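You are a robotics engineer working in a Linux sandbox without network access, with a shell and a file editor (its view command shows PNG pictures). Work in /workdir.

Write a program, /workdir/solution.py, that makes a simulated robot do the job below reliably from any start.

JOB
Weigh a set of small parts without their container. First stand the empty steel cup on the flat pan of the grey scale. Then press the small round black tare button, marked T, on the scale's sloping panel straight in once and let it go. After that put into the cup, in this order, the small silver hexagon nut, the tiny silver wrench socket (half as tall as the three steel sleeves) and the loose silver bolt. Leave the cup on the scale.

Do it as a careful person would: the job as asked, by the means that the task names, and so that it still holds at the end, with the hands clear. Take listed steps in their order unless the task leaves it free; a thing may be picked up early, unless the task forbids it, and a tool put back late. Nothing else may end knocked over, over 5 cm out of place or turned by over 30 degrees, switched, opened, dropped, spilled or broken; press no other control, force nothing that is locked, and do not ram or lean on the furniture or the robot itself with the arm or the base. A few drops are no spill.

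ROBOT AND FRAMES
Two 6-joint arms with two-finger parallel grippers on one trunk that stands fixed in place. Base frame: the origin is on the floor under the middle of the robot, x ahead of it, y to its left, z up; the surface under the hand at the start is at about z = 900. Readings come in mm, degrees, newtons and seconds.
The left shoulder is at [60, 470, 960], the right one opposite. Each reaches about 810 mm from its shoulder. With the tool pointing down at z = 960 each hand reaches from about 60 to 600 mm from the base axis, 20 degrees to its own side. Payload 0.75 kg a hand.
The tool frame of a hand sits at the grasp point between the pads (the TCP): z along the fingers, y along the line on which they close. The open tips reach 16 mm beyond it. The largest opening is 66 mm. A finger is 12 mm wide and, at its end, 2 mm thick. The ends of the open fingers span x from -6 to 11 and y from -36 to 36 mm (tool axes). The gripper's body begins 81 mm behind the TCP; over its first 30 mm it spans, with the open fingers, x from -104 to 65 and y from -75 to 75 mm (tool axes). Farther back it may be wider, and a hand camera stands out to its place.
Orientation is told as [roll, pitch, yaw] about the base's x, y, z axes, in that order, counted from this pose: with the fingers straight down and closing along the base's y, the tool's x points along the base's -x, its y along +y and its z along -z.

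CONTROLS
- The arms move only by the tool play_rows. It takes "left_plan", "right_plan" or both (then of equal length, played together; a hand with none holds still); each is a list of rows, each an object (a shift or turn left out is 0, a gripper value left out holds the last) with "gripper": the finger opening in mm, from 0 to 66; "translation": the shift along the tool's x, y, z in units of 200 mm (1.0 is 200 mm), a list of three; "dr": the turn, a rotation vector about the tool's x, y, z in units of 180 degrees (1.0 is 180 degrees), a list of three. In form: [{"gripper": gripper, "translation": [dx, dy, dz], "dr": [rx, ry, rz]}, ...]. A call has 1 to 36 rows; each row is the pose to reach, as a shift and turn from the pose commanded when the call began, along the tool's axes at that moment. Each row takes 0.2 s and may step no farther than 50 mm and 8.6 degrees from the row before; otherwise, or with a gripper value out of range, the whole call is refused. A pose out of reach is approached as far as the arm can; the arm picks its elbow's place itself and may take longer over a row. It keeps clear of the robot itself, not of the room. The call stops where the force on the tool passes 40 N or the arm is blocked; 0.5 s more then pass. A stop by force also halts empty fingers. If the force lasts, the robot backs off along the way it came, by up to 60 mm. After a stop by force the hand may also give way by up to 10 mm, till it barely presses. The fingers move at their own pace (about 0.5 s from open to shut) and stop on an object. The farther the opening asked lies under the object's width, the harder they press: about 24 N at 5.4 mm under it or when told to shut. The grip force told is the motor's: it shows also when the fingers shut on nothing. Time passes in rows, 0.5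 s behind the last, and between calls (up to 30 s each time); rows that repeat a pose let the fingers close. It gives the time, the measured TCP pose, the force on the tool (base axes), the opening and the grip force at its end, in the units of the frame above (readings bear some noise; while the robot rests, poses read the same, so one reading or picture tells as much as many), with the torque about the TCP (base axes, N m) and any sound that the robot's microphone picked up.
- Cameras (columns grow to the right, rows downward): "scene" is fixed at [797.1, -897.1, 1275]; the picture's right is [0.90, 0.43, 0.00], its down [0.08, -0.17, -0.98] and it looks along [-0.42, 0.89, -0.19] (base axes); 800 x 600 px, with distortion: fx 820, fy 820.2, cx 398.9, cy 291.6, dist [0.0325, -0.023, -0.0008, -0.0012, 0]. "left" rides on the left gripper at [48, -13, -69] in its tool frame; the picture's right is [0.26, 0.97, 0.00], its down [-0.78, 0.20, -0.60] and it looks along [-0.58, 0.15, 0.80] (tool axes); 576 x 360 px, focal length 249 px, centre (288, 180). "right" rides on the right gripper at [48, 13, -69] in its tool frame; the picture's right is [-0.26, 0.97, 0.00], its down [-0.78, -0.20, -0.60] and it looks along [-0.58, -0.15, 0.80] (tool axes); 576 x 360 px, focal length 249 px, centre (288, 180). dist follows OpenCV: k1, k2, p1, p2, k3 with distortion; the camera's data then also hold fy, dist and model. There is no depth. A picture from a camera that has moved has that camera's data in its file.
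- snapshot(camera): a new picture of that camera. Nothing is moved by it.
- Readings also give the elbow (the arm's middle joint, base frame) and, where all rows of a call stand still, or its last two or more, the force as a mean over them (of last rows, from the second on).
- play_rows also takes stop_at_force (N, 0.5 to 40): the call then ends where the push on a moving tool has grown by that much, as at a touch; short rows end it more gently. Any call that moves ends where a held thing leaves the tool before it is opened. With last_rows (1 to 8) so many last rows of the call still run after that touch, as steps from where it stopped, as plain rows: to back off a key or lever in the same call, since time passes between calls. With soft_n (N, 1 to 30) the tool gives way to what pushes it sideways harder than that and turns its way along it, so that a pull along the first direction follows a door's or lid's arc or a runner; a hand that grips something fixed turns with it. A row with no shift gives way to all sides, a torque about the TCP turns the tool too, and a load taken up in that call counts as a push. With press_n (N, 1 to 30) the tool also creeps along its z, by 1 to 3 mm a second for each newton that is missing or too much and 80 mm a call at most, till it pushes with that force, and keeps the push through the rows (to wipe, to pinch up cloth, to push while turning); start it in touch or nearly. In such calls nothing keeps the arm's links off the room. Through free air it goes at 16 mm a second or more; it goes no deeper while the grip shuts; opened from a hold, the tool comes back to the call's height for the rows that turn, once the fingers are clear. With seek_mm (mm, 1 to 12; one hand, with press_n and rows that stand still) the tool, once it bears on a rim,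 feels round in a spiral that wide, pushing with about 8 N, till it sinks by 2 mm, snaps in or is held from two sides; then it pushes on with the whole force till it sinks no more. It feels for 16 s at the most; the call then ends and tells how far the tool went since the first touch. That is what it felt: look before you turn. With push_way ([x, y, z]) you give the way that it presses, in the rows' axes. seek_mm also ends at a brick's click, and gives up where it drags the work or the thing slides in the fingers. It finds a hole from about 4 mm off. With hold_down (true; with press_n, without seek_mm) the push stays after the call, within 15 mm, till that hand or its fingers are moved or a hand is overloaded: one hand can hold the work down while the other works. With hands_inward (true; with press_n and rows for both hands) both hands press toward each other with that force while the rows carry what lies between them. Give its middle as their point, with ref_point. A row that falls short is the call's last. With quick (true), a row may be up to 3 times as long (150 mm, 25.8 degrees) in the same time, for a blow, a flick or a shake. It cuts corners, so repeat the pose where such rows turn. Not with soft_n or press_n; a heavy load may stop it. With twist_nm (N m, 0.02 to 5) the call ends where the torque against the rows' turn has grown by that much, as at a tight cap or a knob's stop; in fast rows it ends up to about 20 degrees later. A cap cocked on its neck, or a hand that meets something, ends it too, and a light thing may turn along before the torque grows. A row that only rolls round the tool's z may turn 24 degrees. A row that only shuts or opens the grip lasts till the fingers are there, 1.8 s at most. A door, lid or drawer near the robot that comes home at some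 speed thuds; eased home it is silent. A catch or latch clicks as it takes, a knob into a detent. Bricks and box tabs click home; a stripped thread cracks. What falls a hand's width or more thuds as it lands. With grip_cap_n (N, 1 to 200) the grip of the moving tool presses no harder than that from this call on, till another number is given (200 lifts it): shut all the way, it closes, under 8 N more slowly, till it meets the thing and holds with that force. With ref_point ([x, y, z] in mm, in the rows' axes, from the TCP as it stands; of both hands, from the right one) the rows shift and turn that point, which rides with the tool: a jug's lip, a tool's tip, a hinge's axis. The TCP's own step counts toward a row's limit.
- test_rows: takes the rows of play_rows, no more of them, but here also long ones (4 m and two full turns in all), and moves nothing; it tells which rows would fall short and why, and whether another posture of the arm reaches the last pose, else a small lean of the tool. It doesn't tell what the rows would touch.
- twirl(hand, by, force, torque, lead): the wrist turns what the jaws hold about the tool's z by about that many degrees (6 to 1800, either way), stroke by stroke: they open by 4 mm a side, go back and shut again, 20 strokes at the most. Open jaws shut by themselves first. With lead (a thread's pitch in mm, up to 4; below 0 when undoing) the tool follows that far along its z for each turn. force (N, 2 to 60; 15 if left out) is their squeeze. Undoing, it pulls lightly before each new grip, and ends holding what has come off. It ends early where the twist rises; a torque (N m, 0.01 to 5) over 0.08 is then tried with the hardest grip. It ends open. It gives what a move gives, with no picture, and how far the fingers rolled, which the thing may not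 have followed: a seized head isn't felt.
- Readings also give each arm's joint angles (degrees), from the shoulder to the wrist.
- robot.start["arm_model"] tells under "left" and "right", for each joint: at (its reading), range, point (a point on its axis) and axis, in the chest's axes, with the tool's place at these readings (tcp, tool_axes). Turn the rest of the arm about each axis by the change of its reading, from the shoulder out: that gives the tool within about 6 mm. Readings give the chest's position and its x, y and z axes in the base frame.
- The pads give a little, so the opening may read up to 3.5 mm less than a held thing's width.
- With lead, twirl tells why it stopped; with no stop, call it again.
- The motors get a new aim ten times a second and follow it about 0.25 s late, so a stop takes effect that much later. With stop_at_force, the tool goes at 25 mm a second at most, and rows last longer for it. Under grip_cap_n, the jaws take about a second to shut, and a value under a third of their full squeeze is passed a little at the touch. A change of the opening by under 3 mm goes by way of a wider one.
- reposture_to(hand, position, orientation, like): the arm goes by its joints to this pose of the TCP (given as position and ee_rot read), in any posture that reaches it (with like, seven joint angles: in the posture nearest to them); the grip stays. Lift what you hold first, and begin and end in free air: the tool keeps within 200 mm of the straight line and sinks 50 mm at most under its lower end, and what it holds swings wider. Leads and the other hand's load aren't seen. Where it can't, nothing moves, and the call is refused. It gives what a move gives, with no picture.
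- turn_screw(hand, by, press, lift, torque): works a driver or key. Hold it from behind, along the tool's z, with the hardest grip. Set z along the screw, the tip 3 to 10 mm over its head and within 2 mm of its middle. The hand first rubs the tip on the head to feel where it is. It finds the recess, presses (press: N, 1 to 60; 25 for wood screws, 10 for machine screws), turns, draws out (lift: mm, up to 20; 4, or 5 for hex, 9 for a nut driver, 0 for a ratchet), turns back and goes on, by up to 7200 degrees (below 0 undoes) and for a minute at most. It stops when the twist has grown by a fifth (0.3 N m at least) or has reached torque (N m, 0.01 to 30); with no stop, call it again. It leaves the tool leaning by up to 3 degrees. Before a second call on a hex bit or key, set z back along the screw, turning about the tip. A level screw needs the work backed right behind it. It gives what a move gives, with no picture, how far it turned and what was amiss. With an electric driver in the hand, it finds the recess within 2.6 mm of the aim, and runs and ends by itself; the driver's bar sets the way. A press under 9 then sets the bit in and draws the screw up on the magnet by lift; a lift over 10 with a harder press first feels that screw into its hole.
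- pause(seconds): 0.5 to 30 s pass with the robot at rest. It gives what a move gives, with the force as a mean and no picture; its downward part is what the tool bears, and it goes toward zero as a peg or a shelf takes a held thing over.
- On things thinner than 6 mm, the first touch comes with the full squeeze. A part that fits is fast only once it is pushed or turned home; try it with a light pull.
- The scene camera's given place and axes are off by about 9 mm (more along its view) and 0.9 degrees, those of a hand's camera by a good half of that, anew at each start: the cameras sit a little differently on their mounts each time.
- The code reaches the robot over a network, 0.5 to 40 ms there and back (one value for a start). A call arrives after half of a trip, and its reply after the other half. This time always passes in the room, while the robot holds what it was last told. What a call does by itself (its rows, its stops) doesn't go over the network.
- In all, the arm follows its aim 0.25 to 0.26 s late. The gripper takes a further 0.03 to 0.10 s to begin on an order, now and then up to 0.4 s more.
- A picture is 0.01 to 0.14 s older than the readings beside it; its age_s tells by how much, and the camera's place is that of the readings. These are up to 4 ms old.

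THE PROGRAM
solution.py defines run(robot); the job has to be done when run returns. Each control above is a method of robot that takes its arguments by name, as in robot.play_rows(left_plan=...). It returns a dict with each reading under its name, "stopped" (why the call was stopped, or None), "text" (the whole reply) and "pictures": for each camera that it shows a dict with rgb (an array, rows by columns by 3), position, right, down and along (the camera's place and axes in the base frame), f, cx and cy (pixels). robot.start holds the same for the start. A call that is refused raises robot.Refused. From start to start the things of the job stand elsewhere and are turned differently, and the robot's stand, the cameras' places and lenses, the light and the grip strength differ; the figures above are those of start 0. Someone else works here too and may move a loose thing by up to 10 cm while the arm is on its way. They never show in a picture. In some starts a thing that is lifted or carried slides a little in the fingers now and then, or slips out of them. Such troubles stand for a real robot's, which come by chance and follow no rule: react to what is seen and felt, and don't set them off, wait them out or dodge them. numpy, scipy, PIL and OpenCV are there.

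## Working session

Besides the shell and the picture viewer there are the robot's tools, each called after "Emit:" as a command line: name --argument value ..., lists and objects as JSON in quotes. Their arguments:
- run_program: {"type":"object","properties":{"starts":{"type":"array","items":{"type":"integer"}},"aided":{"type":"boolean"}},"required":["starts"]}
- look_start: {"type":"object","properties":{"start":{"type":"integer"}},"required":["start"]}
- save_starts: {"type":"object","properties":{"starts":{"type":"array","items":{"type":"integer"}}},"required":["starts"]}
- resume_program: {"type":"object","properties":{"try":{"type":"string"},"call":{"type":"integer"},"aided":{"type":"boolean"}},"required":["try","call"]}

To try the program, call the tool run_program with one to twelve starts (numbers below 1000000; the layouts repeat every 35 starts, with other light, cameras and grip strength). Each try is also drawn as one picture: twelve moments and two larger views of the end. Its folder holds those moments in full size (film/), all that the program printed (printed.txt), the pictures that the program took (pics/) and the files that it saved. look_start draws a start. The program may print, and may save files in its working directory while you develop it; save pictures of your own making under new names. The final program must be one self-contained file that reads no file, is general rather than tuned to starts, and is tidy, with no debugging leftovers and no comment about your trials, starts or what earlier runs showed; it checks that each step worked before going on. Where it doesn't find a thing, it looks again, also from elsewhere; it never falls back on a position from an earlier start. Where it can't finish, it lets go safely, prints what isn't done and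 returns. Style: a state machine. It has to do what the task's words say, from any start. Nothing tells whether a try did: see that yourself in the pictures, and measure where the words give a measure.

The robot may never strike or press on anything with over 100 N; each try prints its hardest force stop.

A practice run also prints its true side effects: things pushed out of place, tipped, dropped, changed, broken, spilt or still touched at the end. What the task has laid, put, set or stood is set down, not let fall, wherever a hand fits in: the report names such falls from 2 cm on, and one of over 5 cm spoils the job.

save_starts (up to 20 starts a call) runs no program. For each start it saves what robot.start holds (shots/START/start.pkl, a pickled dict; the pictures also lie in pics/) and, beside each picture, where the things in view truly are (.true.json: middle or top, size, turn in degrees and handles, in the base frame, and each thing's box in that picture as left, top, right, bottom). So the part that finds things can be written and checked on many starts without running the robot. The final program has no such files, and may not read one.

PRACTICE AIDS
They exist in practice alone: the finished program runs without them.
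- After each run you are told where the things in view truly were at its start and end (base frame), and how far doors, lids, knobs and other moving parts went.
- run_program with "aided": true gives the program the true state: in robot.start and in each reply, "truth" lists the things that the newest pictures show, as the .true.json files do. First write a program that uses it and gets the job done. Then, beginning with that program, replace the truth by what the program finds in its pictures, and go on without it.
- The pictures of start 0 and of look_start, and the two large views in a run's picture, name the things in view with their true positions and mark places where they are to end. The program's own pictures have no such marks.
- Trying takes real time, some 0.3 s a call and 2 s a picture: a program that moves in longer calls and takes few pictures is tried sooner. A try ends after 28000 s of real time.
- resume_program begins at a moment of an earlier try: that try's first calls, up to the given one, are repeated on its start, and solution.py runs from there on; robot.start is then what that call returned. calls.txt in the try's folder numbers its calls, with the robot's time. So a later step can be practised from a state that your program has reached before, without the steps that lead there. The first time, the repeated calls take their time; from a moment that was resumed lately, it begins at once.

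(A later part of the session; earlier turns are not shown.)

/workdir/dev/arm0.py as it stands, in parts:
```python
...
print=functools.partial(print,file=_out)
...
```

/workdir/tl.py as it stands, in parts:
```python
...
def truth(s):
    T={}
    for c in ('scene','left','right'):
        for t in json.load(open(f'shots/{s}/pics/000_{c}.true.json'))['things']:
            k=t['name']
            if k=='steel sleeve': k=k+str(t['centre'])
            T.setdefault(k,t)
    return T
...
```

View /tmp/a.png

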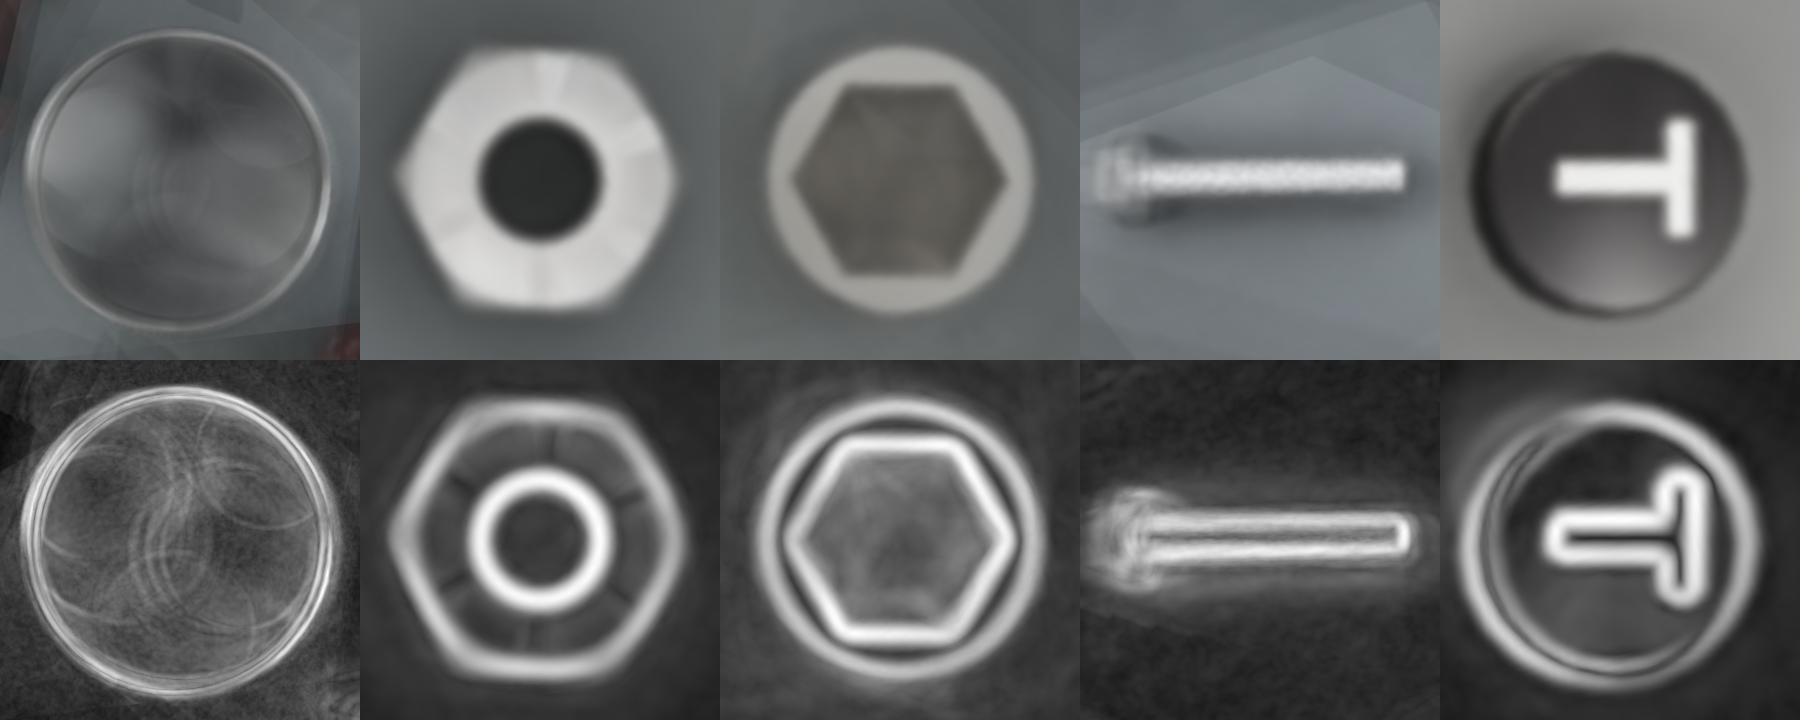

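```bash
cd /workdir && ls && ls src dev runs && cat src/a_head.py src/b_kin.py src/c_vision.py
```

```text
all.txt
cal.pkl
crops.py
dev
fing.py
fing2.py
k.py
mont.py
mounts.pkl
pics
runs
shots
snaps.py
solution.py
src
start0
t1.py
t2.py
t3.py
tl.py
vt.py
dev:
arm0.py
base.py
e1.py
e2.py
e3.py
kin.py
kin2.py

runs:
003_start0
004_start2
004_start3
005_start3
006_start0
006_start1
006_start10
006_start12
006_start2
006_start22
006_start4
006_start5
006_start7
006_start8

src:
a_head.py
b_kin.py
c_vision.py
import cv2
import numpy as np
from scipy.optimize import least_squares
from scipy.spatial.transform import Rotation

BENCH_Z = 900.0


# --------------------------------------------------------------------------
# Kinematics. A pose is [x, y, z, roll, pitch, yaw], as in the readings.
# --------------------------------------------------------------------------

UPPER_ARM, FOREARM, HAND = 305.9, 300.0, 199.7
WRIST_REACH = 594.0
FLANGE = np.array([[0.0, 0, 1], [0, 1, 0], [-1, 0, 0]])
FINGERS_DOWN = np.diag([-1.0, 1, -1])


def turn(axis, degrees):
    """Rotation matrices about the x, y or z axis (0, 1, 2)."""
    angle = np.radians(degrees)
    i, j = (axis + 1) % 3, (axis + 2) % 3
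    matrix = np.zeros(np.shape(angle) + (3, 3))
    matrix[..., axis, axis] = 1
    matrix[..., i, i] = matrix[..., j, j] = np.cos(angle)
    matrix[..., j, i] = np.sin(angle)
    matrix[..., i, j] = -np.sin(angle)
    return matrix


def wrap(degrees, period=360.0):
    return (degrees + period / 2) % period - period / 2


def bearing(vector):
    return np.degrees(np.arctan2(vector[..., 1], vector[..., 0]))


def tool_axes(pose):
    pose = np.asarray(pose, float)
    return turn(2, pose[..., 5]) @ turn(1, pose[..., 4]) @ turn(0, pose[..., 3]) @ FINGERS_DOWN


def forward(joints, shoulder):
    """Place and axes of the tool for six joint angles."""
    upper = turn(2, joints[0]) @ turn(1, joints[1])
    fore = upper @ turn(1, joints[2])
    hand = fore @ turn(0, joints[3]) @ turn(1, joints[4]) @ turn(0, joints[5])
    place = shoulder + UPPER_ARM * upper[:, 0] + FOREARM * fore[:, 0] + HAND * hand[:, 0]
    return place, hand @ FLANGE


def inverse(place, axes, shoulder):
    """Joint angles, elbow up, for places and axes of the tool."""
    wrist = place - HAND * axes[..., 2] - shoulder
    span = np.linalg.norm(wrist, axis=-1)
    bend = np.arccos(np.clip((span**2 - UPPER_ARM**2 - FOREARM**2) / (2 * UPPER_ARM * FOREARM), -1, 1))
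    rise = np.arcsin(wrist[..., 2] / span) + np.arctan2(FOREARM * np.sin(bend), UPPER_ARM + FOREARM * np.cos(bend))
    fore = turn(2, bearing(wrist)) @ turn(1, np.degrees(bend - rise))
    rest = np.swapaxes(fore, -1, -2) @ axes @ FLANGE.T
    return np.degrees(np.stack([
        np.radians(bearing(wrist)), -rise, bend,
        np.arctan2(rest[..., 1, 0], -rest[..., 2, 0]),
        np.arccos(np.clip(rest[..., 0, 0], -1, 1)),
        np.arctan2(rest[..., 0, 1], rest[..., 0, 2])], -1))


# --------------------------------------------------------------------------
# Seeing. Things are found by laying their outlines over a picture's edges.
# --------------------------------------------------------------------------

def strokes(corners, count, sided=False, wall=0.0):
    """Samples along a path. If sided, it is darker on its left; a wall may fall from it."""
    corners = np.asarray(corners, float)
    steps = np.diff(corners, axis=0)
    points = corners[:-1, None] + steps[:, None] * ((np.arange(count) + 0.5) / count)[:, None]
    ways = np.repeat(steps / np.linalg.norm(steps, axis=1, keepdims=True), count, axis=0)
    return np.c_[points.reshape(-1, 3), ways, np.tile([sided, wall], (len(ways), 1))]


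def polygon(radius, corners, z=0.0):
    angles = np.linspace(0, 2 * np.pi, corners + 1)
    return np.c_[radius * np.cos(angles), radius * np.sin(angles), np.full(corners + 1, z)]


def arch(x, radius):
    """The upper half of a circle round the x axis."""
    return polygon(radius, 10, x)[:6, [2, 0, 1]]


def flanks(back, front, radius, count, sided=False):
    """Both sides of a rod along the x axis; a sided one is lighter than its ground."""
    return np.r_[strokes([[back, radius, 0], [front, radius, 0]], count, sided),
                 strokes([[front, -radius, 0], [back, -radius, 0]], count, sided)]


class Shape:
    """The outline of a thing round its mark, which lies `height` over what it rests on."""

    def __init__(self, name, outline, height, period, yaws, blur, lying=False, slope=0.0):
        outline, tilt = np.vstack(outline), turn(1, -slope).T
        self.points, self.ways, self.sided = outline[:, :3] @ tilt, outline[:, 3:6] @ tilt, outline[:, 6] > 0
        self.walls = outline[:, 7:] * -tilt[2]
        self.name, self.height, self.period, self.blur, self.lying = name, height, period, blur, lying
        self.yaws = np.arange(yaws) * period / yaws
        self.radius = np.linalg.norm(self.points, axis=1).max()

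    def placed(self, spots, eye):
        """Points and directions at spots [x, y, z, yaw]; what lies is rolled to face the eye."""
        axes = turn(2, spots[:, 3])
        sight = np.einsum("nij,ni->nj", axes, eye - spots[:, :3])
        points = self.points
        if self.walls.any():
            points = points + (sight @ np.cross(self.walls, self.ways).T > 0)[..., None] * self.walls
        if self.lying:
            axes = axes @ turn(0, np.degrees(np.arctan2(-sight[:, 1], sight[:, 2])))
        axes = np.swapaxes(axes, 1, 2)
        return spots[:, None, :3] + points @ axes, self.ways @ axes


PANEL_SLOPE = 30.7
LETTER_T = [[4.3, 3.9, 0], [4.3, -3.9, 0], [2.6, -3.9, 0], [2.6, -1, 0], [-4.3, -1, 0],
            [-4.3, 1, 0], [2.6, 1, 0], [2.6, 3.9, 0], [4.3, 3.9, 0]]

CUP = Shape("cup", [strokes(polygon(35.3, 48), 1), strokes(polygon(33.3, 48), 1)], 50.0, 360, 1, 0.5)
NUT = Shape("nut", [strokes(polygon(4.3, 16), 1, True), strokes(polygon(9.3, 6, -0.7), 4)], 8.0, 60, 3, 0.5)
SOCKET = Shape("socket", [strokes(polygon(9.2, 24), 1), strokes(polygon(7.6, 6), 3)], 28.0, 60, 3, 0.4)
BOLT = Shape("bolt", [flanks(-27, 20, 4.6, 12, True), flanks(22.5, 28.5, 9.3, 2), strokes(arch(-28.5, 4.4), 1),
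                      strokes(arch(22, 9.3), 1), strokes(arch(28.7, 9.3), 1)], 8.5, 360, 36, 0.8, lying=True)
BUTTON = Shape("button", [strokes(polygon(8.5, 24), 1, True, wall=3.5), strokes(LETTER_T, 2, True)],
               66.0, 360, 18, 0.5, slope=PANEL_SLOPE)


def sample(image, pixels):
    """Values of an image at pixels [..., count, 2]."""
    flat = pixels.reshape(-1, pixels.shape[-2], 2).astype(np.float32)
    return cv2.remap(image, flat, None, cv2.INTER_LINEAR).reshape(pixels.shape[:-1] + image.shape[2:])


def climb(merit, start, steps, rounds=14):
    """Pattern search for the top of merit(rows); `steps` holds one first step a row."""
    pattern = np.stack(np.meshgrid(*[[0, -1, 1]] * len(steps)), -1).reshape(-1, len(steps)) @ steps
    best = np.array(start, float)
    for _ in range(rounds):
        choice = np.argmax(merit(best + pattern))
        best = best + pattern[choice]
        pattern = pattern * (0.9 if choice else 0.5)
    return best


class View:
    """A picture with its camera's place, and with the pixels that the fingers leave free."""

    def __init__(self, picture, eye, axes, free=None):
        self.rgb, self.eye, self.axes = picture["rgb"], eye, axes
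        self.focal, self.centre = picture["f"], np.array([picture["cx"], picture["cy"]]) - 0.5
        grey = self.rgb.mean(axis=2).astype(np.float32)
        self.free = np.ones_like(grey) if free is None else free
        self.grey = np.log(grey + 0.5 * np.median(grey[self.free > 0]))
        self.cache = {}

    def project(self, points):
        local = (points - self.eye) @ self.axes
        return local[..., :2] / np.maximum(local[..., 2:], 1.0) * self.focal + self.centre

    def on_level(self, pixels, z):
        rays = np.c_[(pixels - self.centre) / self.focal, np.ones(len(pixels))] @ self.axes.T
        return self.eye + rays * ((z - self.eye[2]) / np.minimum(rays[:, 2:], -1e-3))

    def pixels_per_mm(self, point):
        return self.focal / max((point - self.eye) @ self.axes[:, 2], 40.0)

    def gradient(self, blur):
        blur = round(max(blur, 0.6), 1)
        if blur not in self.cache:
            down, right = np.gradient(cv2.GaussianBlur(self.grey, (0, 0), blur))
            self.cache[blur] = np.dstack([right * self.free, down * self.free, self.free])
        return self.cache[blur]

    def edges(self, points, ways, sided, blur):
        """The picture's slope across and along each sample of an outline, and whether it shows."""
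        pixels = self.project(points)
        way = self.project(points + 0.1 * ways) - pixels
        way /= np.hypot(way[..., :1], way[..., 1:]) + 1e-9
        right, down, shown = np.moveaxis(sample(self.gradient(blur), pixels), -1, 0)
        across = down * way[..., 0] - right * way[..., 1]
        return np.where(sided, across, np.abs(across)), right * way[..., 0] + down * way[..., 1], shown

    def match(self, shape, spots, blur):
        """How well (up to 1) the picture's edges follow the outline at each spot."""
        across, along, shown = self.edges(*shape.placed(spots, self.eye), shape.sided, blur)
        agreement = (across * np.abs(across) - along**2) / (across**2 + along**2 + FAINT_EDGE**2)
        return agreement.mean(axis=1) / np.maximum(shown.mean(axis=1), 0.5 if shape is CUP else 0.9)

    def refine(self, shape, spot, depth_doubt=0.0):
        """The best spot near the given one, and its match. With doubt, its size tells its distance."""
        scale = self.pixels_per_mm(spot[:3])
        blur, step = shape.blur * scale, max(0.6, 0.8 / scale)
        sight = (spot[:3] - self.eye) / np.linalg.norm(spot[:3] - self.eye)
        steps = [[step, 0, 0, 0], [0, step, 0, 0], [0, 0, 0, np.degrees(step / shape.radius)]]
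        if depth_doubt:
            steps.append(np.r_[1.5 * sight, 0])

        def merit(spots):
            across, along, _ = self.edges(*shape.placed(spots, self.eye), shape.sided, blur)
            strength = np.sqrt(np.maximum(across - 0.5 * np.abs(along), 0) + FAINT_EDGE).mean(axis=1)
            return np.log(strength) - 0.004 * ((spots[:, 2] - spot[2]) / (depth_doubt or 1))**2

        best = climb(merit, spot, np.array(steps))
        return best, self.match(shape, best[None], blur)[0]

    def search(self, shape, z, wanted, count=4):
        """The best [(spot, match)] with the mark at height z, among the places that are wanted."""
        height, width = self.grey.shape
        scale = self.focal / max(self.eye[2] - z, 60.0)
        stride = max(1.2, 1.6 * shape.blur * scale)
        pixels = np.mgrid[0:width:stride, -0.3 * height:height:stride].reshape(2, -1).T
        places = self.on_level(pixels, z)
        keep = wanted(places) & (np.linalg.norm(places - self.eye, axis=1) < 2.2 * (self.eye[2] - z))
        if not keep.any():
            return []
        scale = self.pixels_per_mm(np.median(places[keep], axis=0))
        blur = shape.blur * scale
        if shape is not CUP:
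            slope = np.linalg.norm(self.gradient(blur)[..., :2], axis=2)
            busy = cv2.GaussianBlur(np.float32(slope > 1.5 * FAINT_EDGE), (0, 0), 7 * scale) * self.free
            column, row = np.maximum(pixels, 0).astype(int).T
            keep &= (busy[row, column] > 0.2) & (row > 0)
        places = places[keep]
        if not len(places):
            return []
        matches = np.array([
            np.concatenate([self.match(shape, np.c_[batch, np.full(len(batch), yaw)], blur)
                            for batch in np.array_split(places, len(places) // 2000 + 1)])
            for yaw in shape.yaws])
        best, found = matches.max(axis=0), []
        while len(found) < count and best.max() > 0.1:
            index = best.argmax()
            found.append(self.refine(shape, np.r_[places[index], shape.yaws[matches[:, index].argmax()]]))
            best[np.linalg.norm(places - places[index], axis=1) < 6] = 0
        return sorted(found, key=lambda each: -each[1])


FAINT_EDGE = 0.015


def finger(gap, side, length=85.0, count=2):
    """Points on the four long edges of a finger, in the tool's frame."""
    back = np.linspace(0, length, count)
    return np.vstack([np.c_[x, side * (gap / 2 + y), 16 - back]
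                      for x in (8.4 + 0.203 * back, -1.25 - 0.368 * back)
                      for y in (0.101 * back, 2.43 + 0.426 * np.minimum(back, 60))])


def knuckle(gap, side):
    """Corners of the bulge at a finger's root, on the camera's side."""
    return np.array([[x, side * (gap / 2 + y), z] for y in (5, 29)
                     for x, z in ((19, -37), (34, -56), (37, -62), (36, -68), (0, -70))], float)


def free_pixels(picture, mount, gap):
    """1 where the camera sees past the fingers, else 0."""
    view = View(picture, *mount)
    hidden = np.zeros(view.grey.shape, np.uint8)
    for side in (-1, 1):
        for solid in (finger(gap, side), knuckle(gap, side)):
            cv2.fillConvexPoly(hidden, cv2.convexHull(view.project(solid).astype(np.int32)), 1)
    hidden[[0, -1]] = hidden[:, [0, -1]] = 1
    return np.float32(1 - cv2.dilate(hidden, np.ones((7, 7), np.uint8)))
```

```bash
cd /workdir && cat dev/arm0.py dev/e3.py && cat vt.py snaps.py tl.py mont.py
```

```text
STICKING = np.array([0.1, 1.1, 0.45, 0.2, 0.22, 0.12])
LOG=[]
_out=open('trace.txt','w',buffering=1)
import functools
print=functools.partial(print,file=_out)
np.set_printoptions(precision=1,suppress=True,linewidth=200)
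class Arm:
    def __init__(self, robot, side):
        self.robot, self.side = robot, side
        start = robot.start
        self.shoulder = np.add(start["chest position"], start["arm_model"][side]["point"][1])
        self.read(start)
        self.goal = self.pose.copy()
        self.aim = (self.pose[:3], tool_axes(self.pose))
        self.slack = np.zeros(6)
        self.trim = np.zeros(6)

    def read(self, reply):
        self.reply = reply
        self.pose = self.unwound(np.r_[reply[self.side + "_position"], reply[self.side + "_ee_rot"]])
        self.gap = reply[self.side + "_finger_gap"]
        self.force = np.array(reply[self.side + "_ft_force"])

    def outward(self, place):
        return bearing(np.asarray(place)[..., :2] - self.shoulder[:2])

    def unwound(self, pose):
        pose = np.array(pose, float)
        roll = inverse(pose[:3], tool_axes(pose), self.shoulder)[5]
        near = self.outward(pose) - roll
        pose[5] = near + wrap(pose[5] - near)
        return pose

    def within_reach(self, pose):
        pose = np.array(pose, float)
        wrist = pose[:3] - HAND * tool_axes(pose)[:, 2] - self.shoulder
        level = np.hypot(*wrist[:2])
        excess = level - np.sqrt(WRIST_REACH**2 - wrist[2]**2)
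        pose[:2] -= max(excess, 0) * wrist[:2] / level
        return pose

    def play(self, poses, gripper=None, **options):
        joints = inverse(self.pose[:3], tool_axes(self.pose), self.shoulder)
        origin, axes = self.aim
        rows, aims = [], [self.aim]
        for pose in poses:
            wanted = inverse(pose[:3], tool_axes(pose), self.shoulder)
            self.slack = np.clip(self.slack + (wanted - joints) / 0.08, -1, 1)
            joints = wanted
            trimmed = pose + self.trim
            trimmed[2] += 0.03 * (np.hypot(*(pose[:2] - self.shoulder[:2])) - 270)
            place, turned = forward(inverse(trimmed[:3], tool_axes(trimmed), self.shoulder) + self.slack * STICKING, self.shoulder)
            aims.append((place, turned))
            rows.append({"translation": (axes.T @ (place - origin) / 200).tolist(),
                         "dr": (Rotation.from_matrix(axes.T @ turned).as_rotvec() / np.pi).tolist()})
        if gripper is not None:
            rows[0]["gripper"] = float(gripper)
        reply = self.robot.play_rows(**{self.side + "_plan": rows}, **options)
        self.read(reply)
        self.aim, self.goal = aims[-1], np.array(poses[-1])
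        LOG.append(('move',self.side,reply,self.goal))
        print(self.side,len(rows),'goal',self.goal,'err',self.pose-self.goal,'trim',self.trim,'F',self.force,self.gap,reply['stopped'] or '', reply.get('sound',''))
        if reply["stopped"]:
            self.aim=(self.pose[:3], tool_axes(self.pose)); self.goal=self.pose.copy()
        return reply

    def line(self, start, end, pace):
        change = end - start
        count = int(np.ceil(max(np.linalg.norm(change[:3]) / pace, np.abs(change[3:]).sum() / 6.0, 1)))
        return [self.within_reach(start + change * (k + 1) / count) for k in range(count)]

    def move(self, *stations, pace=25.0, gripper=None, settle=0):
        path, last = [], self.goal
        for station in stations:
            station = self.unwound(station)
            path += self.line(last, station, pace); last = station
        for k in range(0, len(path), 36):
            self.play(path[k:k + 36], gripper)
        for _ in range(settle + 1):
            error = self.goal - self.pose
            self.trim += error * [.7, .7, .7, .4, .4, .4]
            if np.linalg.norm(error[:3]) < 1.2 or _ == settle: break
            self.play([self.goal])

    def travel(self, pose, height=1080, **kw):
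        a, b = self.goal.copy(), np.array(pose, float)
        a[2] = max(a[2], height); b[2] = max(b[2], height)
        self.move(a, b, pose, **kw)

    def grip(self, gap, **kw):
        r=self.robot.play_rows(**{self.side + "_plan": [{"gripper": gap}]}, **kw); self.read(r); LOG.append(('grip',self.side,r,gap)); return r

    def snap(self, tag, cam=None):
        r=self.robot.snapshot(camera=cam or self.side); LOG.append(('snap',cam or self.side,r,tag,self.gap,self.pose.copy()))
        for t in r.get('truth',[]): TR[t['name']]=t
        return r
TR={}
import pickle
def lean_for(a,p,z):
    r=np.hypot(*(np.array(p[:2])-a.shoulder[:2]))
    for l in range(0,45,2):
        if np.hypot(r-HAND*np.sin(np.radians(l)),z+HAND*np.cos(np.radians(l))-960)<586: return l
    return 99
def run(robot):
    L,R=Arm(robot,'left'),Arm(robot,'right')
    LOG.append(('start',None,robot.start))
    for t in robot.start['truth']: TR[t['name']]=t
    rng=np.random.default_rng(int(L.pose[0]*10))
    try:
        R.travel([330,-120,1080,0,0,30]); R.snap('survey')
        R.travel([420,-90,1080,0,30,-115]); R.snap('survey')
        def visit(a,n,zs):
            c=np.array(TR[n]['centre']); l=lean_for(a,c,zs[0])
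            if l>32: return
            flip=rng.random()<.6 and TR['parts scale']['centre'][1]-c[1]>290
            if n=='bolt': l=max(l,26)
            o=a.outward(c)
            ori=[0,l,o+(160 if a is L else -160)] if flip else [0,-l,o]
            for i,z in enumerate(zs):
                (a.travel if i==0 else a.move)(np.r_[c[:2],z,ori],settle=1); a.snap(n)
        visit(R,'bolt',[1000,965,945])
        R.travel([300,-470,1150,0,0,-90])
        for p in ([250,60,1080,0,0,0],[380,110,1080,0,0,-10],[420,0,1080,0,30,110],[330,120,1090,0,30,110],[520,170,1100,0,30,125]):
            L.travel(p); L.snap('survey')
        visit(L,'nut',[1000,965,942]); visit(L,'socket',[1000,975,955]); visit(L,'steel cup',[1040,1005,985])
        b=np.array(TR['parts scale tare button']['handles'][0]); ax=np.array([.51,0,-.86])
        for i,d in enumerate([130,70,36]):
            (L.travel if i==0 else L.move)(np.r_[b-ax*d,0,-30.7,0],settle=1); L.snap('button')
        s=np.array(TR['parts scale']['centre'])
        L.travel([s[0]-30,s[1],1060,0,20,140])
        for g in (66,48,32,18,10,0): L.grip(g); L.snap('fingers')
        L.grip(66)
        L.travel([s[0]-100,s[1],1200,0,-60,0]); L.snap('display')
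    finally: pickle.dump(LOG,open('log.pkl','wb'))
from snaps import *
from k import *
from tl import camR
np.set_printoptions(precision=1,suppress=True,linewidth=200)
G,M=pickle.load(open('mounts.pkl','rb'))
NOM={'left':(np.array([47.8,-12.7,-69.85]),Rotation.from_euler('xyz',[-36.64,0,75.15],degrees=True).as_matrix()),'right':(np.array([47.8,12.7,-69.85]),Rotation.from_euler('xyz',[-36.64,0,104.85],degrees=True).as_matrix())}
def mk(run,e):
    p=e[2]['pictures'][e[1]]; C,R=M[run,e[1]]; C=C-[1.3,0,0]
    A=camR(p)@NOM[e[1]][1].T; t=p['position']-A@NOM[e[1]][0]
    v=View(p,t+A@C,A@R,free_pixels(p,(C,R),e[4])); v.tool=(t,A); v.mount=(C,R); return v
SH={'steel cup':CUP,'nut':NUT,'socket':SOCKET,'bolt':BOLT,'parts scale tare button':BUTTON}
def marks(T):
    o={}
    for t in T:
        if t['name'] in SH:
            s=SH[t['name']]; o[s]=np.r_[t['centre'][:2],t.get('foot_top_z',[900])[0]+s.height,t.get('yaw',0)]
    return o
def draw(J,v,shape,spot,col=(255,0,0),A=np.array([[1,0,0],[0,1,0.]])):
    for u in v.project(shape.placed(spot[None],v.eye)[0][0]): cv2.circle(J,tuple(((A@np.r_[u,1])*16).astype(int)),14,col,-1,cv2.LINE_AA,4)
def crop(v,shape,spot,n=150):
    u=v.project(spot[:3]); s=n/2/(shape.radius*1.5*v.pixels_per_mm(spot[:3])); A=np.array([[s,0,n/2-s*u[0]],[0,s,n/2-s*u[1]]])
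    J=cv2.warpAffine(v.rgb,A,(n,n),flags=cv2.INTER_CUBIC); draw(J,v,shape,spot,A=A); return J
import os
CAL=pickle.load(open('cal.pkl','rb'))
def mkc(run,e):
    v=mk(run,e); z=CAL[run]; S=np.array([60.,470,960]); t,A=forward(inverse(*v.tool,S)+z[:6],S); v.eye=t+A@(v.mount[0]+z[9:])+z[6:9]; v.axes=A@v.mount[1]; return v
import sys,pickle,glob,functools
from mont import mont
@functools.lru_cache(3)
def load(run): return pickle.load(open(f'runs/{run}/log.pkl','rb'))
def snaps(run): return [e for e in load(run) if e[0]=='snap']
RUNS=['005_start3']+[f'006_start{s}' for s in (0,1,4,5,7,8,12,22)]
if __name__=='__main__':
    S=list(enumerate(snaps(sys.argv[1])))
    if len(sys.argv)>4: S=[S[i] for i in eval(sys.argv[4])]
    mont([e[2]['pictures'][e[1]]['rgb'] for i,e in S],'/tmp/a.png',int(sys.argv[2]),float(sys.argv[3]),[f'{i} {e[1]} {e[3]}' for i,e in S])
import json,pickle,glob,os
import numpy as np
def truth(s):
    T={}
    for c in ('scene','left','right'):
        for t in json.load(open(f'shots/{s}/pics/000_{c}.true.json'))['things']:
            k=t['name']
            if k=='steel sleeve': k=k+str(t['centre'])
            T.setdefault(k,t)
    return T
def start(s): return pickle.load(open(f'shots/{s}/start.pkl','rb'))
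from scipy.spatial.transform import Rotation as Ro
R0=np.diag([-1.,1,-1])
def toolR(rpy): return Ro.from_euler('xyz',rpy,degrees=True).as_matrix()@R0
def camR(p): return np.array([p['right'],p['down'],p['along']]).T
from scipy.optimize import least_squares
def ring(r,z,n=24,ph=0): 
    a=ph+np.arange(n)*2*np.pi/n; return np.c_[r*np.cos(a),r*np.sin(a),np.full(n,z)]
def shape(t,mode='mesh'):
    n=t['name']; c=np.array(t['centre'],float)
    if n=='parts scale tare button':
        return Ro.from_euler('y',-30.7,degrees=True).apply(np.r_[ring(8,2),ring(8,-2)])+c
    if t.get('tilt',0) or 'size' not in t: return None
    R=Ro.from_euler('z',t['yaw'],degrees=True); s=np.array(t['size'])/2
    c[2]=np.mean(t['foot_top_z'])
    if n=='steel cup': P=np.r_[ring(35.5,25),ring(29,-25)]
    elif n=='nut': P=np.r_[ring(9.3,4,6),ring(9.3,-4,6)]
    elif n=='socket' or 'sleeve' in n: P=np.r_[ring(s[1],s[2]),ring(s[1],-s[2])]
    elif n in('steel blank','job ticket pad'): P=np.array([[a,b,d] for a in(-1,1) for b in(-1,1) for d in(-1,1)])*s
    else: return None
    return R.apply(P)+c
def proj(P,C,R,p):
    X=(P-C)@R; return X[:,:2]/X[:,2:]*p['f']+[p['cx'],p['cy']]
def truepose(p,things,prior=30):
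    C0=np.array(p['position']); Rc=camR(p); H,W=p['rgb'].shape[:2]
    obs=[(shape(t),np.array(t['box'],float),t['name']) for t in things if 'box' in t and shape(t) is not None]
    obs=[o for o in obs if o[1][0]>0 and o[1][1]>0 and o[1][2]<W and o[1][3]<H]
    def res(x):
        R=Ro.from_rotvec(x[3:]).as_matrix()@Rc; o=[]
        for P,b,n in obs:
            u=proj(P,C0+x[:3],R,p); o+=list(np.r_[u.min(0),u.max(0)]-b)
        return np.r_[o,x[:3]/prior,x[3:]]
    r=least_squares(res,np.zeros(6),loss='soft_l1',x_scale=[1,1,1,.003,.003,.003])
    return r.x,r.fun[:-6].reshape(-1,4),[o[2] for o in obs]
import sys
from PIL import Image, ImageDraw
def mont(ims,out,cols=3,scale=1,labels=None):
    ims=[Image.open(i).convert('RGB') if isinstance(i,str) else (i if isinstance(i,Image.Image) else Image.fromarray(i)) for i in ims]
    w,h=int(ims[0].width*scale),int(ims[0].height*scale)
    M=Image.new('RGB',(w*min(cols,len(ims)),h*((len(ims)+cols-1)//cols)))
    for k,i in enumerate(ims):
        M.paste(i.resize((w,h),Image.LANCZOS),(w*(k%cols),h*(k//cols)))
        if labels: ImageDraw.Draw(M).text((w*(k%cols)+2,h*(k//cols)+1),str(labels[k]),fill=(255,255,0))
    M.save(out)
if __name__=='__main__':
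    mont(sys.argv[3:],'/tmp/a.png',int(sys.argv[1]),float(sys.argv[2]),[a.split('/')[-1] for a in sys.argv[3:]])
```

```bash
cd /workdir && cat fing2.py t1.py t2.py t3.py
```

```text
import pickle
from k import *
np.set_printoptions(precision=3,suppress=True,linewidth=200)
D=pickle.load(open('/tmp/fing.pkl','rb'))
def model(G,gap):
    xf,xb,t0,kf,kt,kb,ki=G; P=[];T=[]
    for s in(-1,1):
        segs=[([xf+kf*2,t0+kt*2,14],[xf+kf*34,t0+kt*34,-18],14),([xb-kb*2,ki*2,14],[xb-kb*55,ki*55,-39],14)]
        if gap>60: segs+=[([xf-2,0,16],[xb+2,0,16],6)]
        for a,b,n in segs:
            a=(np.array(a)+[0,gap/2,0])*[1,s,1]; b=(np.array(b)+[0,gap/2,0])*[1,s,1]
            P+=list(np.linspace(a,b,n)); T+=[(b-a)/np.linalg.norm(b-a)]*n
    return np.array(P),np.array(T)
def pr(P,C,R):
    X=(P-C)@R; return X[...,:2]/X[...,2:]*248.6+[287.5,179.5]
def samp(I,u):
    sh=u.shape[:-1]; u=u.reshape(-1,sh[-1],2).astype(np.float32); return cv2.remap(I,u,None,cv2.INTER_LINEAR).reshape(sh+I.shape[2:])
def grad(I,s):
    I=cv2.GaussianBlur(I,(0,0),s); return np.dstack([cv2.Sobel(I,cv2.CV_32F,1,0),cv2.Sobel(I,cv2.CV_32F,0,1)])/8
def nrm(P,T,C,R):
    t=pr(P+T*.01,C,R)-pr(P,C,R); t/=np.linalg.norm(t,axis=-1,keepdims=True); return t[...,::-1]*[1,-1]
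G=np.array([8.5,-3,2,.2,.44,.38,.1]); X=[]
for run,side,C,R,ims in D:
    P,T=model(G,66); g=np.mgrid[-12:12.1:1,-12:12.1:1,-21:21.1:1.5].reshape(3,-1).T@R.T
    c=(C+g)[:,None]; sc=np.abs((samp(grad(np.log(ims[0][1]+5),2),pr(P,c,R))*nrm(P,T,c,R)).sum(-1)).mean(1)
    X.append(np.r_[g[sc.argmax()],0,0,0])
X=np.array(X)
cam=lambda d,x:(d[2]+x[:3],Rotation.from_rotvec(np.radians(x[3:])).as_matrix()@d[3])
for it,rg in enumerate([8,8,6,6,4,3,2]):
    O=[]
    for i,d in enumerate(D):
        for gap,I in d[4]:
            P,T=model(G,gap); c=cam(d,X[i]); u=pr(P,*c); n=nrm(P,T,*c); k=np.arange(-rg,rg+.01,.05)
            v=np.abs((samp(grad(I,.8),u[:,None]+k[:,None]*n[:,None])*n[:,None]).sum(-1)); w=np.clip(v-.7*v.max(1,keepdims=True),0,None)+1e-9
            O.append((i,gap,u+((w*k).sum(1)/w.sum(1))[:,None]*n,n,v.max(1)>4))
    def res(z,pri=True):
        G=z[:7]; X=z[7:].reshape(-1,6); M={g:model(G,g)[0] for g in set(o[1] for o in O)}
        r=np.concatenate([((pr(M[g],*cam(D[i],X[i]))-u)*n).sum(1)*w for i,g,u,n,w in O])
        return np.r_[r,(X/[4,4,4,.35,.35,.35]).ravel()*.3] if pri else r
    z=least_squares(res,np.r_[G,X.ravel()],loss='soft_l1',f_scale=.4,max_nfev=25).x; G=z[:7]; X=z[7:].reshape(-1,6)
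    print(G,np.median(np.abs(res(z,0))),res(z,0).std())
for d,x in zip(D,X): print(d[0],d[1],x[:3]@d[3],x[3:])
print((X[:,None,:3]@np.array([d[3] for d in D]))[:,0].mean(0),X.mean(0))
from mont import mont
o=[]
for i in (0,2):
    for gap,I in [D[i][4][0],D[i][4][2],D[i][4][3]]:
        J=cv2.cvtColor(np.clip(255*(I/160)**.6,0,255).astype(np.uint8),cv2.COLOR_GRAY2RGB)
        for u in pr(model(G,gap)[0],*cam(D[i],X[i])): cv2.circle(J,tuple((u*16).astype(int)),20,(255,0,0),-1,cv2.LINE_AA,4)
        o.append(J)
mont(o,'/tmp/a.png',3,1); pickle.dump((G,{(d[0],d[1]):cam(d,x) for d,x in zip(D,X)}),open('mounts.pkl','wb'))
from vt import *
import time
OBS=[]; C={s:[] for s in SH.values()}
for run in RUNS:
    for i,e in enumerate(snaps(run)):
        if e[4]<60 or e[3]=='display': continue
        v=mk(run,e)
        for s,m in marks(e[2]['truth']).items():
            P,W=s.placed(m[None],v.eye)
            if v.edges(P,W,s.sided,1)[2].mean()<(.6 if s is CUP else .95): continue
            f=v.search(s,m[2],lambda p:np.linalg.norm(p-m[:3],axis=1)<35,2)
            if f:
                sp,sc=f[0]; d=np.linalg.norm(m[:3]-v.eye)
                s2=v.refine(s,sp,20)[0] if d<190 else sp
                OBS.append((run,i,e[1],s.name,m,sp,sc,v.project(sp[:3]),v.tool,v.mount,d,s2))
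                C[s].append((crop(v,s,s2),'%s %.2f d%d'%(run[9:],sc,d)))
pickle.dump(OBS,open('/tmp/obs.pkl','wb'))
o=[]
for s in C: o+=[C[s][int(k)] for k in np.linspace(0,len(C[s])-1,10)]
mont([a for a,b in o],'/tmp/a.png',10,1,[b for a,b in o])
for n in('cup','nut','socket','bolt','button'):
    for lo,hi in((0,190),(190,300),(300,600)):
        x=[o[6] for o in OBS if o[3]==n and lo<o[10]<=hi]
        if x: print(n,lo,len(x),np.percentile(x,[0,10,50,90]).round(2).tolist())
from vt import *
OBS=pickle.load(open('/tmp/obs.pkl','rb'))
SHO={'left':np.array([60.,470,960]),'right':np.array([60.,-470,960])}
for run in RUNS:
    O=[o for o in OBS if o[0]==run and o[2]=='left' and o[3]!='bolt' and o[6]>(.45 if o[3]=='button' else .7)]
    Q=[inverse(*o[8],SHO['left']) for o in O]
    def res(x):
        r=[]
        for o,q in zip(O,Q):
            t,A=forward(q+x[:6],SHO['left']); C,R=o[9]; X=(o[4][:3]-(t+A@(C+x[9:12])+x[6:9]))@(A@R)
            r+=list((X[:2]/X[2]*248.6+[287.5,179.5]-o[7])*X[2]/248.6)
        return np.array(r)
    out=[run[4:],len(O),'raw %.1f'%res(np.zeros(12)).std()]
    for n in(6,12):
        f=lambda z:np.r_[res(np.r_[z,np.zeros(12-n)]),z*.2]
        z=least_squares(f,np.zeros(n),loss='soft_l1').x; r=f(z)[:-n]; out+=['|',z,'%.2f'%(np.median(np.abs(r))*1.48)]
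    print(*out)
    print('    ',*['%s%s'%(o[3][:3],(o[11]-o[4])[:3]) for o in O if o[10]<135])
    CAL=globals().setdefault('CAL',{}); CAL[run]=z
pickle.dump(CAL,open('cal.pkl','wb'))
z=CAL['006_start0']; pose=np.array([429.9,31.6,914.7,.4,.1,-.1]); print('contact z',forward(inverse(pose[:3],tool_axes(pose),SHO['left'])+z[:6],SHO['left'])[0]+z[6:9])
from vt import *
acc={s:[] for s in SH.values()}
for run in RUNS:
    for i,e in enumerate(snaps(run)):
        if e[4]<60 or e[3]=='display' or e[1]!='left': continue
        v=mkc(run,e)
        for s,m in marks(e[2]['truth']).items():
            P,W=s.placed(m[None],v.eye); d=np.linalg.norm(m[:3]-v.eye)
            if v.edges(P,W,s.sided,1)[2].mean()<.95 or d>(300 if s is BOLT else 190) or (v.eye[2]-m[2])/d<.6 and s is not BUTTON: continue
            if s is not BOLT:
                m=max([v.refine(s,m+[0,0,0,y]) for y in (s.yaws if s.period==60 else [0])],key=lambda a:a[1])[0]
            R={CUP:42,BOLT:36}.get(s,12); g=np.linspace(-R,R,360); pts=np.dstack([*np.meshgrid(g,-g),np.zeros((360,360))]).reshape(-1,3)
            sh=Shape('x',[np.c_[pts,np.zeros((len(pts),5))]],0,360,1,1,s.lying,PANEL_SLOPE if s is BUTTON else 0)
            u=v.project(sh.placed(m[None],v.eye)[0][0]).reshape(360,360,2); gr=np.linalg.norm(sample(v.gradient(.6),u)[...,:2],axis=2)
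            acc[s].append((sample(v.rgb,u),gr))
o=[np.mean([a for a,b in acc[s]],0).astype(np.uint8) for s in acc]
for s in acc:
    g=np.mean([np.sqrt(b) for a,b in acc[s]],0); o.append(np.dstack([(g/g.max()*255).astype(np.uint8)]*3)); print(s.name,len(acc[s]))
    R={CUP:42,BOLT:36}.get(s,12); x=np.linspace(-R,R,360); r=np.hypot(*np.meshgrid(x,x)); k=(r/.1).astype(int).ravel(); pr=np.bincount(k,g.ravel())/np.maximum(1,np.bincount(k))
    print([round(j*.1+.05,2) for j in range(20,int(R*10)-4) if pr[j]==pr[j-4:j+5].max() and pr[j]>.6*pr[20:].max()])
mont(o,'/tmp/a.png',5,1)
```

```bash
cd /workdir && python3 snaps.py 006_start0 4 0.7 "range(0,20)" && cat runs/006_start0/printed.txt | tail -5; ls runs/006_start0; python3 -c "
from tl import *
for k,t in truth(0).items(): print({a:b for a,b in t.items() if a!='box'})
"
```

```text
calls.txt
film
film.png
log.pkl
pics
printed.txt
solution.py
trace.txt
{'name': 'steel cup', 'centre': [349.0, 34.0, 925.0], 'size': [72.0, 70.0, 50.0], 'yaw': 154.0, 'tilt': 0, 'foot_top_z': [900.0, 950.0]}
{'name': 'parts scale pan', 'top': [510.0, 300.0, 1005.0], 'size': [296.0, 220.0], 'yaw': -90.0}
{'name': 'parts scale tare button', 'centre': [346.0, 240.0, 964.0], 'handles': [[346.0, 240.0, 966.0]], 'moves': 'slides', 'axis': [0.51, 0.0, -0.86], 'now': -0.0, 'shut_open': [0.0, 2.0]}
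{'name': 'nut', 'centre': [329.0, -40.0, 904.0], 'size': [19.0, 16.0, 8.0], 'yaw': -167.0, 'tilt': 0, 'foot_top_z': [900.0, 908.0]}
{'name': 'socket', 'centre': [317.0, -93.0, 914.0], 'size': [19.0, 18.0, 28.0], 'yaw': 18.0, 'tilt': 0, 'foot_top_z': [900.0, 928.0]}
{'name': 'bolt', 'centre': [475.0, -104.0, 909.0], 'size': [58.0, 20.0, 17.0], 'yaw': -164.0, 'tilt': 0, 'foot_top_z': [900.0, 917.0]}
{'name': 'parts scale', 'centre': [490.0, 300.0, 1110.0], 'size': [320.0, 360.0, 420.0], 'yaw': -90.0, 'tilt': 0, 'foot_top_z': [900.0, 1320.0]}
{'name': 'cracked sleeve', 'centre': [548.0, -160.0, 927.0], 'size': [34.0, 34.0, 55.0], 'yaw': -50.0, 'tilt': 0, 'foot_top_z': [900.0, 955.0]}
{'name': 'steel sleeve', 'centre': [555.0, -220.0, 927.0], 'size': [34.0, 34.0, 55.0], 'yaw': -70.0, 'tilt': 0, 'foot_top_z': [900.0, 955.0]}
{'name': 'steel sleeve', 'centre': [550.0, -280.0, 927.0], 'size': [34.0, 34.0, 55.0], 'yaw': -90.0, 'tilt': 0, 'foot_top_z': [900.0, 955.0]}
{'name': 'oil brush', 'centre': [620.0, -30.0, 907.0], 'size': [176.0, 41.0, 13.0], 'yaw': 0.0, 'tilt': 0, 'foot_top_z': [900.0, 913.0], 'handles': [[569.0, -30.0, 906.0]]}
```

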